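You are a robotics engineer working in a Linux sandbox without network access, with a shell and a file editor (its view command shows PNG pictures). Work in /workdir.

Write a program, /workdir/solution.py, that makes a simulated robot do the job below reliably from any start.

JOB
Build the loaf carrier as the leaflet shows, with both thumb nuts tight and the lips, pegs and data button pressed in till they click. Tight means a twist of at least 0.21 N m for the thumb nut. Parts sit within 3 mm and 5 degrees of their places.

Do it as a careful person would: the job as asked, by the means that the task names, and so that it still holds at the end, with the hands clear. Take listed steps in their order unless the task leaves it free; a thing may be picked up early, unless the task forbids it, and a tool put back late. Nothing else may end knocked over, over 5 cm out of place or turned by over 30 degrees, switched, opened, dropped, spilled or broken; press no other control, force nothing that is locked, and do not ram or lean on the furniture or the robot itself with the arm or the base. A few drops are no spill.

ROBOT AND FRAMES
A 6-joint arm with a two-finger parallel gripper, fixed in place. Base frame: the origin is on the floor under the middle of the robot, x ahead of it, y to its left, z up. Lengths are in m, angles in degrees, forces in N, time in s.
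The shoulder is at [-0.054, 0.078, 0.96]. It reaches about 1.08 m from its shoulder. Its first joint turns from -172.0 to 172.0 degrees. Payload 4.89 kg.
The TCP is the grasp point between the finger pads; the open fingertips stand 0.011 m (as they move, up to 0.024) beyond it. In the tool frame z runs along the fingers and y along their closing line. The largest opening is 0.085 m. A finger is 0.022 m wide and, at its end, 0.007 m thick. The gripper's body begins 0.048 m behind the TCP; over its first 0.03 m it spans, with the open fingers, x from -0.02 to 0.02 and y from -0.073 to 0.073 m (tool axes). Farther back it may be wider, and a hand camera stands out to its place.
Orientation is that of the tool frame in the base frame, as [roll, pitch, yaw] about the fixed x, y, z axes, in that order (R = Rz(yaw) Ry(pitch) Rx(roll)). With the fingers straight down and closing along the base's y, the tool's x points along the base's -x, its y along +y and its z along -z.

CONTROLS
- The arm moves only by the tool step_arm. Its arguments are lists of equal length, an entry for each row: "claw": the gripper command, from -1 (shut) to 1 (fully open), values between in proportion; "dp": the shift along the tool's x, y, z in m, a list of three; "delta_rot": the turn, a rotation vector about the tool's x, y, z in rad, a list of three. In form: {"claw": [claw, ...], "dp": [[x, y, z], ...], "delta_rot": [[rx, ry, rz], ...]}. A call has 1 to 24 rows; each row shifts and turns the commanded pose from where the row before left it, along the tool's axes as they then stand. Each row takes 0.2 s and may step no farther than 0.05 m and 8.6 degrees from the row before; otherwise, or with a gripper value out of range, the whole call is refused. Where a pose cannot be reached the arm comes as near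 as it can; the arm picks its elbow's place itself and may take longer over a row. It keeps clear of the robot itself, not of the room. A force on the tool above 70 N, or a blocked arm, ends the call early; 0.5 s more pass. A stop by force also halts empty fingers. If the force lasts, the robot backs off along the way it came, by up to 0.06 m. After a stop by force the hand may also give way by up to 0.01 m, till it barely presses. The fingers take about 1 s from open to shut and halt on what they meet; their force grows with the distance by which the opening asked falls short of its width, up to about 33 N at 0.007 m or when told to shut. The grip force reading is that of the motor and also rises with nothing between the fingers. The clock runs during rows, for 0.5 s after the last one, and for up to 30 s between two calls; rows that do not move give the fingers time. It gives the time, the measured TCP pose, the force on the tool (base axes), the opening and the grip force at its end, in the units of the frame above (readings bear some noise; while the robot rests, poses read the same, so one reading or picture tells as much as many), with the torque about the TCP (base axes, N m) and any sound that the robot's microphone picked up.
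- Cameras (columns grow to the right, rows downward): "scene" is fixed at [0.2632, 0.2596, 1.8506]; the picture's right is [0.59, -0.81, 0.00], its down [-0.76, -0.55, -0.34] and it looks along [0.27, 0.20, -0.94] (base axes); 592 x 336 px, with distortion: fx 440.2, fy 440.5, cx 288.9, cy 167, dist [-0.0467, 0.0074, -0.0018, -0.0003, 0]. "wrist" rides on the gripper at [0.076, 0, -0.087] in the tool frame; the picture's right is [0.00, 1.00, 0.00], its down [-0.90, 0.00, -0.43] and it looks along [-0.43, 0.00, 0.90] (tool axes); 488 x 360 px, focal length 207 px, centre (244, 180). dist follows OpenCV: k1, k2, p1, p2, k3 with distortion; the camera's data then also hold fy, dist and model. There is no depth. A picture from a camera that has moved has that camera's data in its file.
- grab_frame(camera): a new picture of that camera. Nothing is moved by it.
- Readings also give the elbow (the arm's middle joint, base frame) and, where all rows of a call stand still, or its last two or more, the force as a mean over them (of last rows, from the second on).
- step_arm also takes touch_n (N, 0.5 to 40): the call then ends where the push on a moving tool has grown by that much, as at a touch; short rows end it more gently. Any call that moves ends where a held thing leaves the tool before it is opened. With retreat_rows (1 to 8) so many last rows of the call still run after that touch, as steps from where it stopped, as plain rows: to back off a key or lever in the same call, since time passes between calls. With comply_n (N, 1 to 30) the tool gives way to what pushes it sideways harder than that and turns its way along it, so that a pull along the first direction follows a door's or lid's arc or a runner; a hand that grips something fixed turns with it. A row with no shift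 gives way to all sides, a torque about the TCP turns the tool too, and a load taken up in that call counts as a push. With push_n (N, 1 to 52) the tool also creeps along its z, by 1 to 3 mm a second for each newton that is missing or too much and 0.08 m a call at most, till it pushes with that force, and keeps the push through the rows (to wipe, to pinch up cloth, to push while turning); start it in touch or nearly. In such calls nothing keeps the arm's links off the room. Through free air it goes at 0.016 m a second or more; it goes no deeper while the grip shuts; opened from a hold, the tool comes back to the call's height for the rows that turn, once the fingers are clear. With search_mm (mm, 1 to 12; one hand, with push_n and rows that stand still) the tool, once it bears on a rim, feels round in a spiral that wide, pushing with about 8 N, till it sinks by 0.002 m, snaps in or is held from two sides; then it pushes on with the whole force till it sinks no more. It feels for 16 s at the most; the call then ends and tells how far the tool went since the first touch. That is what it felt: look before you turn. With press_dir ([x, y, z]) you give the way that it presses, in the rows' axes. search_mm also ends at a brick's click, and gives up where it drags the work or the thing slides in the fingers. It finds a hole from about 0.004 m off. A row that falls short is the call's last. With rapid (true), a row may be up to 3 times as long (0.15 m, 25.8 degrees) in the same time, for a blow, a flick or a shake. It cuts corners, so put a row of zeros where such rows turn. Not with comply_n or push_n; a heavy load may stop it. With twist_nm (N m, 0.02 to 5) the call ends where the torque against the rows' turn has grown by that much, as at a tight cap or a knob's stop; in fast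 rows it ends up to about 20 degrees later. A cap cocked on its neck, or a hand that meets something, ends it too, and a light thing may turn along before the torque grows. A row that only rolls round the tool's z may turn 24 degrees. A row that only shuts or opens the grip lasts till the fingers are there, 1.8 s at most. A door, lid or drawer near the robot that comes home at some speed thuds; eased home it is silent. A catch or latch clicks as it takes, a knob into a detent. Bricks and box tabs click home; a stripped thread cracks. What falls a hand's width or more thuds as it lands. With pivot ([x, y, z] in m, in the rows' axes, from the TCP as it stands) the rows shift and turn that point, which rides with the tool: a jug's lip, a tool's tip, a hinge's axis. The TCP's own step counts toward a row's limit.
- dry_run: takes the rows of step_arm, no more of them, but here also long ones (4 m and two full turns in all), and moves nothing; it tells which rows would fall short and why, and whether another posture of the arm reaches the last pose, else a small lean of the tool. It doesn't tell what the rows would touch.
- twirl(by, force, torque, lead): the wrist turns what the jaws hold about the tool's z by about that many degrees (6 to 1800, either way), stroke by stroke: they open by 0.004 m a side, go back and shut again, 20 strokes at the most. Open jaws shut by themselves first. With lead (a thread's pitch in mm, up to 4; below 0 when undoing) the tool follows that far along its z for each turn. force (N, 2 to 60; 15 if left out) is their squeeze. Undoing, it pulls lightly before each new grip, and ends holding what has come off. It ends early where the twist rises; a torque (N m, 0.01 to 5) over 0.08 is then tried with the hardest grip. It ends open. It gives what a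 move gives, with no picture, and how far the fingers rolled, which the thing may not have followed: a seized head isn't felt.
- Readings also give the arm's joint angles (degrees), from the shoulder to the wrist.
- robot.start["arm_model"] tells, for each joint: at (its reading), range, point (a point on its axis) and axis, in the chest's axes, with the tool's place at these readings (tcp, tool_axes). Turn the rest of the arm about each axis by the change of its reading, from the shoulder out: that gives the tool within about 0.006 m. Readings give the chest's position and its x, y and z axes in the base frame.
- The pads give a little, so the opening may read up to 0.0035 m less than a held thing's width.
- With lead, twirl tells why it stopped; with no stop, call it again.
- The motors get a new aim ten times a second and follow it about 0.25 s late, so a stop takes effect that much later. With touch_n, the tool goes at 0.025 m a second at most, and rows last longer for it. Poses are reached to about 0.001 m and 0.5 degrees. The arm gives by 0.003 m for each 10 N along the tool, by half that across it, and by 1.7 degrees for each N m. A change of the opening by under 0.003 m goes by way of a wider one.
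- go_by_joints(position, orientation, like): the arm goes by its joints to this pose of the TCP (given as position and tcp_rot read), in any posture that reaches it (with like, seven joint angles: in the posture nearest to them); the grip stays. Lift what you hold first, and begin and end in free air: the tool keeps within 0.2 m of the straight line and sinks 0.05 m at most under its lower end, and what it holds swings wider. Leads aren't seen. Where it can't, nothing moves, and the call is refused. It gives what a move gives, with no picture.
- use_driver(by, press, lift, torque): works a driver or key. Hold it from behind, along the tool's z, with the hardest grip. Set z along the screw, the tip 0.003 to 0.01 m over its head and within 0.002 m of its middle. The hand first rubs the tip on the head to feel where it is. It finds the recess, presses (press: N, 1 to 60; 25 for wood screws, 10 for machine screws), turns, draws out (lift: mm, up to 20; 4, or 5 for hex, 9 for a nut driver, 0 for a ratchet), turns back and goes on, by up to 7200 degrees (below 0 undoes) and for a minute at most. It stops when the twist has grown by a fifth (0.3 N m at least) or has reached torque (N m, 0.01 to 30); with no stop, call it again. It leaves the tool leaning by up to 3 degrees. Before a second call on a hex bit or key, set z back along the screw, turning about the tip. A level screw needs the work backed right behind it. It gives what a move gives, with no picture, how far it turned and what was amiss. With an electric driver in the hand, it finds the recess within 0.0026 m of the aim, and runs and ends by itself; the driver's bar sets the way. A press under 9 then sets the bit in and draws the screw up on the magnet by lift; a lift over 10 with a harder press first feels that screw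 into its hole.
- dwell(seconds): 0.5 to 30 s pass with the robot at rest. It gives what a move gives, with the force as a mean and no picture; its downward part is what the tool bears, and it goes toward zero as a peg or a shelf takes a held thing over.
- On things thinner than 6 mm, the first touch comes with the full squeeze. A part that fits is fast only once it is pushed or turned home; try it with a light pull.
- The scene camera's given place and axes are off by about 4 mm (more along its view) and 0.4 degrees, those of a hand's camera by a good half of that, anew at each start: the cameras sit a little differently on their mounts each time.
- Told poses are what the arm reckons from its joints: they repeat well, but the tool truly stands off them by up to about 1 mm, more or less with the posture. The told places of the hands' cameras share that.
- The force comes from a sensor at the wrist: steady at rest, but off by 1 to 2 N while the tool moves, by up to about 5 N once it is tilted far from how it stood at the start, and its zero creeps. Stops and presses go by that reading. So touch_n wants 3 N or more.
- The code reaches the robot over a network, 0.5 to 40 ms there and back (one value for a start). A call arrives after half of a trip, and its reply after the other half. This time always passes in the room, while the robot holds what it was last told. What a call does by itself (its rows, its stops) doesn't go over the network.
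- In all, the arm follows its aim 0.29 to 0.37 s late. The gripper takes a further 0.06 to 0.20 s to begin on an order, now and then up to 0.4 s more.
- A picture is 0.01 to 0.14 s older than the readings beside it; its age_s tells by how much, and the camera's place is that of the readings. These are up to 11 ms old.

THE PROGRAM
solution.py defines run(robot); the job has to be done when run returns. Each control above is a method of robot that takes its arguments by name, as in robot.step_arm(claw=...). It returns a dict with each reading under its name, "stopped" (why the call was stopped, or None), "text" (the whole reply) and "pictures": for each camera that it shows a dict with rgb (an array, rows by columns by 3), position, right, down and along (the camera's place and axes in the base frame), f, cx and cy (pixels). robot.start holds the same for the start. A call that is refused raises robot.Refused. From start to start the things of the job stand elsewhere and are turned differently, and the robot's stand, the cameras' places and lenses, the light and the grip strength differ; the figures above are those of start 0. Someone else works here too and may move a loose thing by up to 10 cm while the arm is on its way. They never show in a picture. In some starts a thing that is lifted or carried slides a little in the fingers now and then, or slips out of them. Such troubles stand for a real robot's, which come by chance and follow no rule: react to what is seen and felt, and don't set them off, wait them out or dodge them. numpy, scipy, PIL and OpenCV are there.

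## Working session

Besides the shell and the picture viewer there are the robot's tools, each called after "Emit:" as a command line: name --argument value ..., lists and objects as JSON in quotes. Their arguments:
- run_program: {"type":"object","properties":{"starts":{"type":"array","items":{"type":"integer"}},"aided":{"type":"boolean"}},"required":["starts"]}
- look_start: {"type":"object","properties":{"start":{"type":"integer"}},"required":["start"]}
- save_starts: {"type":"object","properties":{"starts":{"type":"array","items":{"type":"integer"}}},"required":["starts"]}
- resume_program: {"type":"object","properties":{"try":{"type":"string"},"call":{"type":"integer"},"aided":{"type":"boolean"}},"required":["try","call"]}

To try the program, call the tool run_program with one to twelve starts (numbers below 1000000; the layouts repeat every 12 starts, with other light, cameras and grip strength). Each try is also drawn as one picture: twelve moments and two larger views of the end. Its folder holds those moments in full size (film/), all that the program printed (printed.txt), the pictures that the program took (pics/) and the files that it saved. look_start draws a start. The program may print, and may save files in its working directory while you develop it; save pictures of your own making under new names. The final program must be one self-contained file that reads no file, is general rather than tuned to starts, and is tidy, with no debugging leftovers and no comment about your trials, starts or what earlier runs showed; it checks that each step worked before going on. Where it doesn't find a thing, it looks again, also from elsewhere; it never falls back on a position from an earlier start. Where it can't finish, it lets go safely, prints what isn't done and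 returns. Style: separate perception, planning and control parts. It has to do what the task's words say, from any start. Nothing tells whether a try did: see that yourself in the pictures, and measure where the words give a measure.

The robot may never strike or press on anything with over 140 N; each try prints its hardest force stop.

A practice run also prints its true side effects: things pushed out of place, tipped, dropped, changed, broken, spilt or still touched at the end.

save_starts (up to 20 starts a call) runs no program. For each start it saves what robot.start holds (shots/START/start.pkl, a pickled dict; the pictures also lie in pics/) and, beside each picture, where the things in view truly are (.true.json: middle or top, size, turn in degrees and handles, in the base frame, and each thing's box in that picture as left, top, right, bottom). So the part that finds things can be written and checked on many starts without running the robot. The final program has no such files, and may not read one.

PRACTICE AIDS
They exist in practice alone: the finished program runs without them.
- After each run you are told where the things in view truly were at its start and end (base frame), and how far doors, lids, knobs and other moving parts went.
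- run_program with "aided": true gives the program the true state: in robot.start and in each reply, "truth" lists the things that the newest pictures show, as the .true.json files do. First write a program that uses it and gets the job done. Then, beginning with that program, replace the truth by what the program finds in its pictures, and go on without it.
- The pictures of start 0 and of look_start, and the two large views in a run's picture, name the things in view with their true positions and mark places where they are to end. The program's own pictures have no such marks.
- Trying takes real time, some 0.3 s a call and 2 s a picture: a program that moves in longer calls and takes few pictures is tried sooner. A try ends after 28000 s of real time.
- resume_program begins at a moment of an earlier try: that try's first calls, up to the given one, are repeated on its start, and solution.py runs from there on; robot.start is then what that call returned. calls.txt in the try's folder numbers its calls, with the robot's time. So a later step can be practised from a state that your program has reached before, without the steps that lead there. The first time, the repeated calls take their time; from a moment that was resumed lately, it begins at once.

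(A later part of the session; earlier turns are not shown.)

```bash
cd /workdir; cat src/40_find.py
```

```text
# ======================================================================
# Perception, part 2: finding things by their colours and outlines
# ======================================================================

UNKNOWN, GREEN, LIGHT, GREY, DARK, RED, YELLOW, BLUE, OTHER = range(9)
COLOURS = {'floor': [LIGHT], 'rail': [LIGHT, BLUE], 'rod rack': [GREY], 'leaflet': [LIGHT],
           'plate rack': [GREY], 'rest': [GREY, DARK], 'lip': [LIGHT],
           'divider': [BLUE], 'end plate': [LIGHT], 'rod': [GREY, DARK, LIGHT, OTHER],
           'nut': [DARK], 'peg': [RED], 'button': [YELLOW]}

# Spots that tell which way up a part lies: (spot, a point beside it, normal, whether they differ).
MARKS = {'lip': [((x, y, z), (x, 0.7 * y, z), unit((x, 0, z - 0.008)), x == 0) for y in (-PIN_Y, PIN_Y)
                 for x, z in ((0, 0), (0, 0.016), (-0.007, 0.008), (0.007, 0.008))],
         'nut': [mark for x in (-0.006, 0.006) for mark in
                 (((x, 0, 0), (2.1 * x, 0, NUT_BOSS), -Z, True),
                  ((1.2 * x, 0, NUT_HEIGHT), (2 * x, 0, NUT_HEIGHT), Z, False))],
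         'peg': [((0, 0, -STUB), (0, 0.007, 0), -Z, True), ((0, 0, 0.028), (0, 0.005, 0.028), Z, False)],
         'button': [((0, 0, -STUB), (0, 0.009, 0), -Z, True), ((0, 0, 0.016), (0, 0.007, 0.016), Z, False)]}


def shades(view):
    """Red over green, blue over green, and green itself, all as logarithms."""
    red, green, blue = cv2.split(np.log(cv2.GaussianBlur(view.rgb.astype(np.float32), (0, 0), 0.8) + 4))
    return np.dstack([red - green, blue - green, green])


class Palette:
    """Names the colours of pixels, taking the bench's green as the reference."""

    def __init__(self, views):
        values = np.vstack([shades(v)[~v.hand_mask()][::7] for v in views])
        self.bench = np.median(values[(values[:, 0] < -0.08) & (values[:, 1] < -0.04)], axis=0)

    def of(self, view):
        if view.colours is None:
            red, blue, light = np.moveaxis(shades(view) - self.bench, 2, 0)
            neutral = np.hypot(red - 0.27, blue - 0.13) < 0.15
            view.colours = np.select(
                [view.hand_mask(), np.hypot(red, blue) < 0.13, neutral & (light > 0.16),
                 neutral & (light > -0.38), neutral, (blue < -0.3) & (red > 0.2), red > 0.6,
                 blue > 0.3], [UNKNOWN, GREEN, LIGHT, GREY, DARK, YELLOW, RED, BLUE],
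                OTHER).astype(np.uint8)
        return view.colours

    def unexplained(self, view, known):
        """The colours, without what the known things account for or may hide."""
        colours = self.of(view).copy()
        for thing in known:
            solids = thing.solids(view).grown(0.012 if thing.kind == 'leaflet' else 0.0025)
            own = np.isin(colours, COLOURS[thing.kind]) | (thing.kind == 'leaflet')
            tall = solids.frames[:, 2, 3] > LOW + 0.015
            colours[view.cover(solids.subset(~tall)) & own] = OTHER
            colours[view.cover(solids.subset(tall)) & own] = UNKNOWN
        return colours

    def at(self, view, points, blockers):
        """The colours at some points; UNKNOWN for those that are hidden."""
        pixels, depth = view.project(points)
        keep = view.inside(pixels, depth)
        keep[keep] = ~blockers.hide(view.eye, points[keep])
        found = np.full(len(points), UNKNOWN)
        found[keep] = self.of(view)[tuple(np.round(pixels[keep]).astype(int).T[::-1])]
        return found

    def agreement(self, thing, views, others):
        """How well the colours on a thing are the ones that it should have, from 0 to 1."""
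        blockers = Solids.join(o.solids() for o in others if o is not thing)
        points = apply(thing.T, thing.shape.skin[::len(thing.shape.skin) // 300 + 1])
        points += 0.15 * (thing.middle - points)
        found = np.concatenate([self.at(view, points, blockers) for view in views])
        share = np.isin(found, COLOURS[thing.kind]).sum() / max((found != UNKNOWN).sum(), 30)
        wrong = seen = 0
        for view, (*pair, normal, differ) in itertools.product(views, MARKS.get(thing.kind, ())):
            pair = apply(thing.T, pair)
            if (angle_between(thing.T[:3, :3] @ normal, view.eye - pair[0]) < 50
                    and self.at(view, pair, blockers).all()):
                a, b = np.log(sample(view.rgb, view.project(pair)[0]) + 4.0)
                seen += 1
                wrong += (np.abs(a - b).max() > 0.25) != differ
        return min(share / 0.65, 1) * (1 - 0.4 * wrong / (seen + 1))

    def likeness(self, thing, views, others):
        """How well a thing's edges and colours agree with the views, from 0 to 1."""
        return sweep(thing, views, others, STAY) * self.agreement(thing, views, others)


LOW = BENCH_Z + PLATE       # most things on the bench have their top near this height


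class Overview:
    """What several views show of a level plane, seen from above."""

    def __init__(self, views, colours, level, low, high, cell):
        self.low, self.cell = np.array(low, float), cell
        self.size = tuple(np.ceil((np.array(high) - low) / cell).astype(int))
        points = np.dstack([self.place(np.moveaxis(np.indices(self.size), 0, 2)),
                            np.full(self.size, level)])
        self.votes = np.zeros((OTHER + 1,) + self.size, np.float32)
        for view, picture in zip(views, colours):
            pixels, depth = view.project(points)
            seen = np.nonzero(view.inside(pixels, depth))
            column, row = np.round(pixels[seen]).astype(int).T
            weight = (0.3 / np.linalg.norm(points[seen] - view.eye, axis=1)) ** 3
            self.votes[(picture[row, column],) + seen] += weight
        self.seen = self.votes[UNKNOWN + 1:].sum(axis=0)

    def place(self, index):
        return self.low + self.cell * np.asarray(index)

    def share(self, colours):
        return self.votes[colours].sum(axis=0) / (self.seen + 0.02)

    def bench(self):
        """The outline of the largest green area."""
        green = ndimage.binary_opening(self.share([GREEN]) > 0.5, iterations=2)
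        labels, _ = ndimage.label(green)
        largest = labels == np.bincount(labels[green]).argmax()
        return cv2.convexHull(self.place(np.argwhere(largest)).astype(np.float32))

    def peaks(self, colours, inside, around, yaws):
        """Spots where a pattern of points has the colours inside and lacks them around;
        best first, as (score, point, yaw)."""
        share = self.share(colours)
        reach = int(np.linalg.norm(around, axis=1).max() / self.cell) + 2
        best, best_yaw = np.zeros(self.size, np.float32), np.zeros(self.size)
        for yaw in yaws:
            kernel = np.zeros((2 * reach + 1,) * 2, np.float32)
            for points, weight in ((inside, 1.0), (around, -0.8)):
                index = np.round(points @ turn(Z, yaw)[:2, :2].T / self.cell).astype(int) + reach
                np.add.at(kernel, tuple(index.T), weight / len(points))
            score = cv2.filter2D(share, -1, kernel, borderType=cv2.BORDER_CONSTANT)
            best_yaw[score > best] = yaw
            best = np.maximum(best, score)
        top = np.argwhere((best == ndimage.maximum_filter(best, int(0.024 / self.cell) | 1)) & (best > 0.1))
        return sorted(((best[tuple(i)], self.place(i), best_yaw[tuple(i)]) for i in top),
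                      key=lambda peak: -peak[0])


@lru_cache(maxsize=None)
def footprint(kind, up):
    """Points inside and around what a resting part covers, and the yaws worth trying."""
    if kind == 'leaflet':
        points = grid((0.04, 0.004), (0.24, 0.004))
        on = (points[:, 0] > 0.015) & (np.abs(points[:, 1]) < 0.2)
        return points[on], points[points[:, 0] < -0.003], np.arange(-180, 180, 4)
    T = resting(kind, up, (0, 0))
    skin = apply(T, SHAPES[kind].skin)[:, :2]
    half = np.abs(skin).max(axis=0)
    points = grid((half[0] + 0.012, 0.002), (half[1] + 0.012, 0.002))
    far = np.maximum(cKDTree(skin).query(points)[0], 0)
    step = np.clip(0.3 / half.max(), 2, 15)
    return (points[far < 0.0036], points[(far > 0.005) & (far < 0.012)],
            [0] if is_upright_round(kind, up) else np.arange(-90, 90, step))


def within(outline, point):
    """How far a point lies inside an outline."""
    return cv2.pointPolygonTest(outline, (float(point[0]), float(point[1])), True)


def nearest_views(views, point, count):
    """The views that show a point from nearest by."""
    def shows(view):
        pixel, depth = view.project(point)
        return view.inside(pixel, depth, 10) and not view.hand_mask()[int(pixel[1]), int(pixel[0])]
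    return sorted(filter(shows, views), key=lambda v: np.linalg.norm(v.eye - point))[:count]


def slid(reach, step, rise=0.0, spin=0.0, tilt=0.0):
    """Offsets for a sweep; the angles go in steps of a third of their reach."""
    return grid((reach, step), (reach, step), (rise, step), (tilt, tilt / 2), (tilt, tilt / 2),
                (spin, spin / 3))


def directions(count):
    """Directions spread evenly over the sphere."""
    z = 1 - (2 * np.arange(count) + 1) / count
    a = np.arange(count) * np.pi * (3 - np.sqrt(5))
    return np.stack([np.sqrt(1 - z * z) * np.cos(a), np.sqrt(1 - z * z) * np.sin(a), z], 1)


STAY = np.eye(4)[None]
POOR_MATCH, GOOD_MATCH, FINE_MATCH = 0.3, 0.5, 0.6


class Finder:
    """Finds things in a set of views."""

    def __init__(self, palette, views, known):
        self.palette, self.views, self.known = palette, views, known

    def overview(self, low, high, cell, level=LOW):
        colours = [self.palette.unexplained(v, self.known) for v in self.views]
        return Overview(self.views, colours, level, low, high, cell)

    def fixture(self, kind, shape, overview, bench):
        """The pose of a large thing that lies flat on the bench; None if it is not seen."""
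        colours = COLOURS[kind] + {'rod rack': [DARK], 'plate rack': [DARK, BLUE, LIGHT]}.get(kind, [])
        peaks = [p for p in overview.peaks(colours, *footprint(kind, (0, 0, 1)))
                 if within(bench, p[1]) > 0.02]
        level = BENCH_Z + {'leaflet': 0, 'rail': REST_HEIGHT}.get(kind, PLATE)
        reach = 0.04 if kind == 'leaflet' else 0.009
        found = []
        for score, point, yaw in peaks[:2]:
            for flip in (0,) if kind in ('rail', 'leaflet') else (0, 180):
                thing = Thing(kind, pose((*point, level), turn(Z, yaw + flip)), shape)
                sweep(thing, self.views, self.known, motions(slid(reach, reach / 4, spin=3), thing.middle))
                fit({thing: on_bench(thing, rise=0.0005)}, self.views, self.known, (4, 2.5, 1.5))
                found.append((score * sweep(thing, self.views, self.known, STAY), thing.T))
        match, T = max(found, key=lambda f: f[0], default=(0, None))
        return pose((*T[:2, 3], level), turn(Z, heading(T[:3, 0]))) if match > 0.15 else None

    def parts(self, kind, count, overview, bench):
        """Up to `count` loose parts of a kind, the best matches first."""
        peaks = []
        for up, rank in RESTS[kind]:
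            if up.sum() > 0:
                peaks += [(score - 0.15 * rank, point) for score, point, _ in
                          overview.peaks(COLOURS[kind], *footprint(kind, tuple(up)))]
        spots, found = [], []
        for _, point in sorted(peaks, key=lambda peak: -peak[0]):
            if within(bench, point) > 0 and all(np.linalg.norm(point - s) > 0.02 for s in spots):
                spots.append(point)
        tries = count + 4
        for point in spots:
            if not tries or sum(t.match > GOOD_MATCH for t in found) >= count:
                break
            if all(t.solids().distance([(*point, t.middle[2])])[0] > 0.004 for t in found):
                tries -= 1
                thing = self.identify(kind, point)
                if thing and thing.match > POOR_MATCH:
                    rivals = [t for t in found if overlap(thing, [t]) > 0.003]
                    if all(t.match < thing.match for t in rivals):
                        found = [t for t in found if t not in rivals] + [thing]
        return sorted(found, key=lambda t: -t.match)[:count]

    def identify(self, kind, point):
        """Works out how a part lies that is seen near a point of the bench."""
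        views = nearest_views(self.views, np.r_[point, LOW], 5)
        if not views:
            return None
        colours = [self.palette.unexplained(v, self.known) for v in views]
        others = self._around(point, views)
        options = []
        for level, (up, _) in itertools.product(levels(point, others), RESTS[kind]):
            low, high = SHAPES[kind].extent(rotation_between(up, Z))
            reach = (high - low).max() / 2 + 0.04
            local = Overview(views, colours, level + 0.7 * (high - low)[2], point - reach,
                             point + reach, 0.002)
            peaks = [p for p in local.peaks(COLOURS[kind], *footprint(kind, tuple(up)))
                     if np.linalg.norm(p[1] - point) < 0.025]
            for (_, centre, yaw), flip in itertools.product(peaks[:1], flips(kind, up)):
                thing = Thing(kind, resting(kind, up, centre, yaw + flip, level))
                spin = 0 if is_upright_round(kind, up) else min(24, 0.25 / reach ** 1.5 / 2)
                moves = motions(slid(0.0075, 0.0015, spin=spin), thing.middle)
                options.append((sweep(thing, views, others, moves), thing))
        options = [t for _, t in sorted(options, key=lambda o: -o[0])[:4]]
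        for thing in options:
            fit({thing: on_bench(thing, 0.003, 5, 0.0005)}, views, others, (2, 1.5, 1.2))
            self.rate(thing, views, others)
        best = max(options, key=lambda t: t.match, default=None)
        if best and POOR_MATCH / 2 < best.match < FINE_MATCH:
            leaning = self._leaning(best, views, others)
            if leaning.match > best.match + 0.08:
                return leaning
        return best

    def _leaning(self, guess, views, others):
        """The best match among the poses in which a part leans on something."""
        kind, options = guess.kind, []
        if kind in STUBBY:
            turns = [turn(Z, heading(d)) @ turn(Y, angle_between(d, Z)) for d in directions(90)]
        else:
            along = guess.T[:3, np.argmax(np.ptp(guess.shape.skin, axis=0))]
            turns = [turn(np.cross(along, Z) + 1e-6 * X, a) @ turn(along, b) @ guess.T[:3, :3]
                     for a in range(-30, 31, 5) for b in ((0,) if kind == 'rod' else (-30, 0, 30))]
        for R in turns:
            thing = Thing(kind, pose(guess.middle - R @ guess.shape.middle, R))
            moves = motions(slid(0.005, 0.0025, rise=0.005 if kind in STUBBY else 0.02), thing.middle)
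            options.append((sweep(thing, views[:3], others, moves), thing))
        options = [t for _, t in sorted(options, key=lambda o: -o[0])[:5]]
        for thing in options:
            for reach, angle in ((0.003, 10), (0.001, 4)):
                sweep(thing, views, others, motions(slid(reach, reach / 2, reach), thing.middle))
                sweep(thing, views, others, motions(grid(*[(0, 1)] * 3, *[(angle, angle / 2)] * 3),
                                                    thing.middle))
            fit({thing: freedom(0.003, 6, pivot=thing.shape.middle)}, views, others, (2, 1.5, 1.2))
            if kind in ROUND:
                axis = thing.T[:3, 2]
                thing.T = pose(thing.p, turn(Z, heading(axis)) @ turn(Y, angle_between(axis, Z)))
            self.rate(thing, views, others)
        return max(options, key=lambda t: t.match)

    def _around(self, point, views):
        """The known things that are near a point or may hide it."""
        target = np.r_[point, LOW]
        rays = np.vstack([np.linspace(target, v.eye, 12) for v in views])
        return [t for t in self.known if t.solids().distance(rays).min() < 0.07]

    def rate(self, thing, views, others):
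        """Sets a thing's `match`: how well its edges, its colours and the room it needs agree."""
        room = np.clip(1.3 - overlap(thing, others) / 0.006, 0.3, 1)
        thing.match = room * self.palette.likeness(thing, views, others)


def overlap(thing, others):
    """How deep a thing would stand in the bench or in other things."""
    solids = Solids.join([BENCH] + [t.solids() for t in others if t is not thing])
    return max(0.0, -solids.near(thing.middle, 0.25).distance(apply(thing.T, thing.shape.skin)).min())


def levels(point, others):
    """The heights of the surfaces near a point that a part could rest on."""
    heights = [BENCH_Z]
    for thing in others:
        if thing.kind == 'rest' and np.linalg.norm(point - thing.p[:2]) < 0.08:
            heights.append(thing.p[2])
        if thing.kind in ('floor', 'rail', 'rod rack', 'plate rack', 'lip'):
            top = apply(thing.T, thing.shape.solids.subset([0]).skin(1.0))[:, 2].max()
            near = thing.solids().distance([(*point, top - 0.002)])[0]
            if near < 0.012 and all(abs(top - h) > 0.002 for h in heights):
                heights.append(top)
            if near < -0.0019 and thing.kind != 'lip' and inside_rim(thing, point) > 0.02:
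                heights = [top]
    return heights


def inside_rim(thing, point):
    """How far a point lies inside the outline of a flat thing."""
    local = apply(inverse(thing.T), (*point, thing.p[2]))
    return (thing.shape.solids.halves[0, :2] - np.abs(local[:2])).min()


def is_upright_round(kind, up):
    return kind in ROUND and abs(up[2]) > 0.9


def flips(kind, up):
    """The turns that leave a part's footprint about the same, but not the part."""
    return (0, 180) if kind == 'end plate' or (kind == 'divider' and up[1]) else (0,)


@lru_cache(maxsize=None)
def stocked(kind):
    """The shape of a rack together with the parts that stand in it."""
    shape = Shape().add(SHAPES[kind], np.eye(4))
    for part, slot in STOCK.get(kind, ()):
        shape.add(SHAPES[part], pose(slot))
    return shape
```

```bash
cd /workdir; cat src/45_scene.py src/50_reach.py
```

```text
# ======================================================================
# Perception, part 3: keeping track of the scene
# ======================================================================

class Scene:
    """What is believed to stand where."""

    def __init__(self, things=(), bench=None):
        self.things, self.bench = list(things), bench

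    def loose(self, *kinds):
        return [t for t in self.things if t.kind in kinds and t.place is None]

    def mounted(self, *kinds):
        return [t for t in self.things if t.place is not None and t.kind in (kinds or PLACES)]

    def one(self, kind):
        return next(iter(self.loose(kind)), None)

    @property
    def floor(self):
        return self.one('floor')

    def missing(self, kind):
        return len(PLACES[kind]) - len(self.loose(kind)) - len(self.mounted(kind))

    def free_places(self, kind):
        taken = [t.place for t in self.mounted(kind)]
        return [pose(p) for p in PLACES[kind] if not any(np.allclose(pose(p), T) for T in taken)]

    def free_slots(self, kind):
        """The rack that has slots for a kind of part, and those of them that are empty."""
        for name, slots in SLOTS.items():
            rack, poses = self.one(name), [pose(p) for k, p in slots if k == kind]
            if rack and poses:
                standing = [t.p for t in self.loose(kind) if t.grip is None]
                return rack, [T for T in poses if all(np.linalg.norm((rack.T @ T)[:3, 3] - p) > 0.01
                                                      for p in standing)]
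        return None, []

    def mount(self, thing, place, fast=False):
        thing.place, thing.T = pose(place[:3, 3]), self.floor.T @ pose(place[:3, 3])
        thing.fast = fast or thing.kind not in SNAPS + ('nut',)

    def set_floor(self, T):
        self.floor.T = T
        for thing in self.mounted():
            thing.T = T @ thing.place

    def assembly(self):
        """The floor with all that is fast on it as one thing, and the other things."""
        shape, fast = Shape().add(SHAPES['floor'], np.eye(4)), [t for t in self.mounted() if t.fast]
        for thing in fast:
            shape.add(thing.shape, thing.place)
        return (Thing('floor', self.floor.T, shape),
                [t for t in self.things if t is not self.floor and t not in fast])


FIXTURES = ('floor', 'rail', 'rod rack', 'plate rack', 'leaflet')
WORKSPACE = ((0.1, -1.1), (1.3, 1.2))
PINCH = np.array([0, 0, 0.015])     # where the pads bear, in the tool frame


def unlikeliness(offsets, *sigmas):
    """A sweep's penalty for offsets that are large beside the expected ones."""
    return 0.3 * ((offsets / sigmas) ** 2).sum(axis=1)


class Eyes:
    """Takes pictures with the hand's camera and keeps the scene up to date with them."""

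    def __init__(self, robot, arm, scene):
        self.robot, self.arm, self.scene, self.mount = robot, arm, scene, Mount()
        first = View(robot.start['pictures']['wrist'], arm.tool, arm.opening, self.mount)
        self.seat = inverse(arm.tool) @ first.told
        self.palette = None

    def look(self):
        picture = self.robot.grab_frame(camera='wrist')['pictures']['wrist']
        view = View(picture, None, self.arm.opening, self.mount)
        view.tool = view.told @ inverse(self.seat)
        return view

    # ---- finding --------------------------------------------------------

    def find_fixtures(self, views):
        """Finds the bench and the large things on it. Returns the kinds that are still missing."""
        scene, self.palette = self.scene, Palette(views)
        finder = Finder(self.palette, views, scene.things)
        scene.bench = finder.overview(*WORKSPACE, 0.004).bench()
        for kind in FIXTURES:
            T = None if scene.one(kind) else finder.fixture(
                kind, stocked(kind), finder.overview(*WORKSPACE, 0.004), scene.bench)
            if T is not None:
                scene.things += [Thing(kind, T)] + [Thing('rest', T)] * (kind == 'rail')
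                scene.things += [Thing(part, T @ pose(p)) for part, p in STOCK.get(kind, ())]
        return [kind for kind in FIXTURES if not scene.one(kind)]

    def calibrate(self, views):
        """Fits the camera's seat together with the large things, then the others one by one."""
        large = self.scene.loose('floor', 'rod rack', 'plate rack', 'end plate')
        fit({t: on_bench(t, rise=0.00005, tilt=0.01) for t in large}, views, self.scene.things,
            (5, 3, 2, 2, 1.5, 1.5), self.mount)
        for thing in self.scene.things:
            if thing not in large:
                self.track(thing, nearest_views(views, thing.middle, 6), 0.006)

    def find_parts(self, kind, views):
        """Adds as many of the missing parts of a kind as the views show."""
        scene = self.scene
        finder = Finder(self.palette, views, scene.things)
        low, high = scene.bench.min(axis=0)[0] - 0.03, scene.bench.max(axis=0)[0] + 0.03
        if scene.missing(kind):
            overview = finder.overview(low, high, 0.003)
            scene.things += finder.parts(kind, scene.missing(kind), overview, scene.bench)

    def find_standing(self, kind, views):
        """Adds missing parts that stand in a free place of the carrier or in a rack."""
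        scene = self.scene
        rack, slots = scene.free_slots(kind)
        places = [(scene.floor, T) for T in scene.free_places(kind)]
        for base, T in places + [(rack, T) for T in slots]:
            thing = Thing(kind, base.T @ T)
            near = nearest_views(views, thing.middle, 4)
            if scene.missing(kind) and near and self.height(thing, near) is not None:
                scene.things.append(thing)
                if base is scene.floor:
                    scene.mount(thing, T)

    def identify(self, thing, views):
        """Works out anew how a thing lies; it is struck off if it is not there."""
        self.scene.things.remove(thing)
        found = Finder(self.palette, views, self.scene.things).identify(thing.kind, thing.middle[:2])
        if found and found.match > POOR_MATCH:
            thing.T, thing.match = found.T, found.match
            self.scene.things.append(thing)

    def find_floor(self, views):
        """Finds the floor anew after it has been moved far. Tells whether it was found."""
        whole, others = self.scene.assembly()
        finder = Finder(self.palette, views, others)
        T = finder.fixture('floor', whole.shape, finder.overview(*WORKSPACE, 0.004), self.scene.bench)
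        if T is not None:
            self.scene.set_floor(T)
        return T is not None

    # ---- tracking -------------------------------------------------------

    def track(self, thing, views, reach=0.004):
        """Corrects the pose of a thing that should be about where it is believed to be."""
        if not views:
            return 0.0
        size = np.linalg.norm(np.ptp(apply(thing.T, thing.shape.skin)[:, :2], axis=0))
        spin = 0 if thing.kind in ROUND and tilt(thing.T) < 8 else min(np.degrees(reach / size), 6)
        offsets = slid(reach, reach / 5, spin=spin)
        sweep(thing, views, self.scene.things, motions(offsets, thing.middle),
              unlikeliness(offsets, reach, reach, 1, 1, 1, spin + 0.01))
        fit({thing: on_bench(thing, 0.002, spin / 2, 0.0001, 0.02)}, views, self.scene.things,
            (1.5, 1.2))
        thing.match = self.palette.likeness(thing, views, self.scene.things)
        return thing.match

    def track_floor(self, views, reach=0.003, spin=0.15):
        """Corrects the floor's pose; returns the share of its edges that were found."""
        whole, others = self.scene.assembly()
        offsets = slid(reach, min(reach / 4, 0.0015), spin=spin * (spin > 0.3))
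        sweep(whole, views, others, motions(offsets, whole.p),
              unlikeliness(offsets, reach / 3, reach / 3, 1, 1, 1, spin))
        fit({whole: on_bench(whole, reach / 2, spin, 0.00003, 0.003)}, views, others,
            (2.5, 1.5, 1.2) if reach > 0.005 else (1.5, 1.2))
        match = sweep(whole, views, others, STAY)
        if match > FLOOR_MATCH:
            self.scene.set_floor(whole.T)
        return match

    def height(self, thing, views):
        """How far a part stands above its pose, up to its entry; None if it is not there."""
        probe, others = Thing(thing.kind, thing.T), [t for t in self.scene.things if t is not thing]
        offsets = grid((0.0008, 0.0008), (0.0008, 0.0008), (0.018, 0.0006), *[(0, 1)] * 3)
        offsets = offsets[(offsets[:, 2] > -0.002) & (offsets[:, 2] < ENTRY[thing.kind] + 0.001)]
        sweep(probe, views, others, motions(offsets, probe.p),
              unlikeliness(offsets, 0.0004, 0.0004, 0.01, 1, 1, 1))
        thing.match = self.palette.likeness(probe, views, others)
        return probe.p[2] - thing.p[2] if thing.match > POOR_MATCH else None

    def in_hand(self, thing, views):
        """Fits a held part's pose in the fingers to the newest view, and to the earlier
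        ones too unless it has slid since. Tells whether it has."""
        before, latest = thing.grip, views[-1:]
        offsets = grid((0.0025, 0.0005), (0, 1), (0.0005, 0.0005), (0, 1),
                       (0 if thing.kind in STUBBY else 2.8, 0.4), (0, 1))
        near = sweep(thing, latest, (), motions(offsets, PINCH),
                     unlikeliness(offsets, 0.002, 1, 0.0005, 1, 1.5, 1))
        far = Thing(thing.kind, thing.T)
        far.grip = before
        offsets = grid((0.01, 0.001), (0, 1), (0.012, 0.001), (0, 1), (16, 1), (0, 1))
        slid_ = sweep(far, latest, (), motions(offsets, PINCH),
                      unlikeliness(offsets, 0.004, 1, 0.004, 1, 6, 1)) > near + 0.1
        if slid_:
            thing.grip, views = far.grip, latest
        prior = freedom((0.001, 0.0003, 0.001 if slid_ else 0.0002), (0.3, 1, 0.3),
                        axes=thing.grip[:3, :3].T, pivot=apply(inverse(thing.grip), PINCH))
        fit({thing: prior}, views, (), (1.5, 1.2))
        thing.match = sweep(thing, latest, (), STAY)
        return slid_


FLOOR_MATCH = 0.3


# ======================================================================
# Planning, part 1: what the arm can reach and where it can pass
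# ======================================================================

class Chain:
    """Closed-form kinematics of the arm, in the elbow-up posture that it starts in."""

    ELBOW_FOLD = 150.0      # folded further, or with the wrist nearer the column than ...
    COLUMN_ROOM = 0.13      # ... this, the arm meets itself

    def __init__(self, start):
        model = start['arm_model']
        real = [i for i, axis in enumerate(model['axis']) if any(axis)]
        points, axes = np.array(model['point'])[real], unit(np.array(model['axis'])[real])
        across = lambda d: np.linalg.norm(d - (d @ axes[1]) * axes[1])
        self.base = points[0] + start['chest position']
        self.upper, self.fore = across(points[2] - points[1]), across(points[3] - points[2])
        self.offset = (points[4] - points[0]) @ axes[1]
        self.wrist = (points[4] - points[5]) @ axes[4]
        self.hand = (model['tcp'] - points[4]) @ axes[5]
        limits = np.array(model['range'])[real] + (4.0, -4.0)
        limits[2, 1], limits[4] = self.ELBOW_FOLD, (20.0, 160.0)
        self.limits = np.radians(limits)

    @staticmethod
    def _plane(q1):
        """The unit vectors along and across the arm's plane."""
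        c, s = np.cos(q1), np.sin(q1)
        return np.stack([c, s, 0 * c], -1), np.stack([-s, c, 0 * c], -1)

    def joints(self, poses):
        """Joint angles for tool poses, and the reach to spare (negative: not reachable)."""
        poses = np.reshape(poses, (-1, 4, 4))
        dot = lambda a, b: (a * b).sum(axis=1)
        x, z = poses[:, :3, 0], poses[:, :3, 2]
        centre = poses[:, :3, 3] - self.hand * z - self.base
        radius = np.maximum(np.hypot(centre[:, 0], centre[:, 1]), self.offset)
        q1 = np.arctan2(centre[:, 1], centre[:, 0]) - np.arcsin(self.offset / radius)
        u, v = self._plane(q1)
        n = unit(np.cross(z, v))
        out, up = dot(centre - self.wrist * n, u), (centre - self.wrist * n)[:, 2]
        far = np.hypot(out, up)
        q3 = np.arccos(np.clip((far ** 2 - self.upper ** 2 - self.fore ** 2)
                               / (2 * self.upper * self.fore), -1, 1))
        q2 = np.arctan2(out, up) - np.arctan2(self.fore * np.sin(q3),
                                              self.upper + self.fore * np.cos(q3))
        q4 = wrap(q2 + q3 - np.arctan2(dot(n, u), n[:, 2]), 2 * np.pi) + np.pi / 2
        q5 = np.arccos(np.clip(dot(z, v), -1, 1))
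        q6 = np.arctan2(-dot(x, np.cross(z, n)), -dot(x, n))
        q = np.stack([q1, q2, q3, q4, q5, q6], 1)
        inside = (q > self.limits[:, 0]) & (q < self.limits[:, 1])
        inside[:, 2] = q3 < self.limits[2, 1]
        fine = inside.all(axis=1) & (out > self.COLUMN_ROOM)
        return q, np.where(fine, self.upper + self.fore - far, -1.0)

    def spare(self, poses):
        return self.joints(poses)[1]

    def _links(self, q):
        u, v = self._plane(q[:, 0])
        way = lambda a: np.sin(a)[:, None] * u + np.cos(a)[:, None] * Z
        pitch = q[:, 1] + q[:, 2] - q[:, 3] + np.pi / 2
        elbow = self.base + self.upper * way(q[:, 1])
        end = elbow + self.fore * way(q[:, 1] + q[:, 2])
        z = np.sin(q[:, 4:5]) * way(pitch + np.pi / 2) + np.cos(q[:, 4:5]) * v
        return elbow, end, v, way(pitch), z

    def poses(self, q):
        _, end, v, n, z = self._links(q)
        x = -np.cos(q[:, 5:]) * n - np.sin(q[:, 5:]) * np.cross(z, n)
        T = np.tile(np.eye(4), (len(q), 1, 1))
        T[:, :3, :3] = np.stack([x, np.cross(z, x), z], 2)
        T[:, :3, 3] = end + self.offset * v + self.wrist * n + self.hand * z
        return T

    BALL = 0.052

    def balls(self, q):
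        """Centres of balls that cover the forearm and the wrist."""
        elbow, end, v, n, z = self._links(q)
        centre = end + self.offset * v + self.wrist * n
        chain = [elbow + s * (end - elbow) for s in np.linspace(0.3, 1, 7)]
        chain += [end + s * v for s in (-0.02, 0.05, 0.1, 0.15)]
        chain += [centre + s * n for s in (-0.125, -0.05, 0.02)]
        chain += [centre + s * z for s in (-0.025, 0.03, 0.07)]
        return np.stack(chain, 1)


class Cloud:
    """Points on a moving body, in bundles so that the far ones are dismissed at once."""

    def __init__(self, points, cell=0.025):
        self.points = points
        self.label = np.unique(np.floor(points / cell), axis=0, return_inverse=True)[1].ravel()
        count = np.bincount(self.label)
        self.centres = np.stack([np.bincount(self.label, c) / count for c in points.T], 1)
        self.radii = np.zeros(len(count))
        np.maximum.at(self.radii, self.label,
                      np.linalg.norm(points - self.centres[self.label], axis=1))
        self.middle = points.mean(axis=0)
        self.size = np.linalg.norm(points - self.middle, axis=1).max()

    def clearance(self, T, solids, enough):
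        """The least distance to the solids with the body at T, capped at `enough`."""
        solids = solids.near(apply(T, self.middle), self.size + enough)
        close = solids.distances(apply(T, self.centres)) - self.radii < enough
        if not close.any():
            return enough
        points = apply(T, self.points[close.any(axis=0)[self.label]])
        return min(enough, solids.subset(close.any(axis=1)).distance(points).min())


@lru_cache(maxsize=64)
def _hand_cloud(opening):
    fingers = finger_solids(opening)
    slim = fingers.frames[:, 2, 3] > fingertip_z(opening) - 0.03
    return Cloud(np.vstack([fingers.subset(slim).skin(0.004), fingers.subset(~slim).skin(0.007),
                            PALM.skin(0.009), CAMERA_BODY.skin(0.007)]))


def hand_cloud(opening):
    return _hand_cloud(round(float(opening), 3))


@lru_cache(maxsize=None)
def part_cloud(kind):
    return Cloud(SHAPES[kind].skin)


LEAST_SPARE = 0.004


class Space:
    """The free space for the hand, with a given opening and load, among some things."""

    def __init__(self, chain, things, opening, load=None):
        self.chain, self.hand, self.load = chain, hand_cloud(opening), load
        self.solids = Solids.join([BENCH] + [t.solids() for t in things if t is not load])

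    def opened(self, opening):
        other = copy.copy(self)
        other.hand = hand_cloud(opening)
        return other

    def clearance(self, tool, enough, with_load=True):
        q, spare = self.chain.joints(tool)
        if spare[0] < 0:
            return -1.0
        arm = self.solids.distance(self.chain.balls(q)[0]).min() - self.chain.BALL
        least = min(arm, self.hand.clearance(tool, self.solids, enough))
        if self.load is not None and with_load:
            cloud = part_cloud(self.load.kind)
            least = min(least, cloud.clearance(tool @ self.load.grip, self.solids, enough))
        return least

    def passes(self, path, wanted):
        order = np.argsort(np.arange(len(path)) % 4, kind='stable')
        return all(self.clearance(path[i], wanted + 1e-4) >= wanted for i in order)

    @staticmethod
    def line(start, goal, step=0.008):
        distance, angle = gap(start, goal)
        count = int(max(distance / step, angle / 3, 1)) + 1
        return [blend(start, goal, s) for s in np.linspace(0, 1, count + 1)[1:]]

    def arc(self, start, goal):
        """The way on which all joints turn evenly."""
        (a, b), _ = self.chain.joints([start, goal])
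        count = int(max(np.abs(b - a) @ (0.8, 0.6, 0.5, 0.3, 0.3, 0.2) / 0.012,
                        np.degrees(np.abs(b - a).max()) / 3)) + 2
        return list(self.chain.poses(a + np.linspace(0, 1, count + 1)[1:-1, None] * (b - a))) + [goal]

    def raised(self, tool, level):
        """The pose lifted to a level, and drawn in or out as far as the arm's reach asks."""
        inward = unit((self.chain.base - tool[:3, 3]) * (1, 1, 0))
        for by in itertools.chain(np.arange(0, 0.3, 0.01), np.arange(0, -0.2, -0.02)):
            T = shifted(tool, (level - tool[2, 3]) * Z + by * inward)
            if self.chain.spare(T)[0] > min(0.012, self.chain.spare(tool)[0]) - 1e-6:
                return T
        return None

    def route(self, start, goal):
        """Poses from start to goal: up, across and down again. None if there is no way."""
        near_ends = [min(0.005, self.clearance(T, 0.006) - 0.001) for T in (start, goal)]
        distance, angle = gap(start, goal)
        if distance < 0.07 and angle < 40 and self.passes(self.line(start, goal), min(near_ends)):
            return self.line(start, goal)
        for wanted, rise in itertools.product((0.03, 0.012), np.arange(0, 0.3, 0.035)):
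            level = max(start[2, 3], goal[2, 3]) + rise
            a, b = self.raised(start, level), self.raised(goal, level)
            if a is None or b is None:
                continue
            up, across, down = self.line(start, a), self.arc(a, b), self.line(b, goal)
            if (self.passes([a] + across, wanted) and self.passes(up, near_ends[0])
                    and self.passes(down, near_ends[1])):
                return up + across + down
        return None


def facing(yaw, lean=0.0):
    """The tool's orientation with the fingers down and leaning toward `yaw`;
    the camera rides on the opposite side."""
    return turn(Z, yaw) @ turn(Y, -lean) @ np.diag([-1.0, 1.0, -1.0])
```

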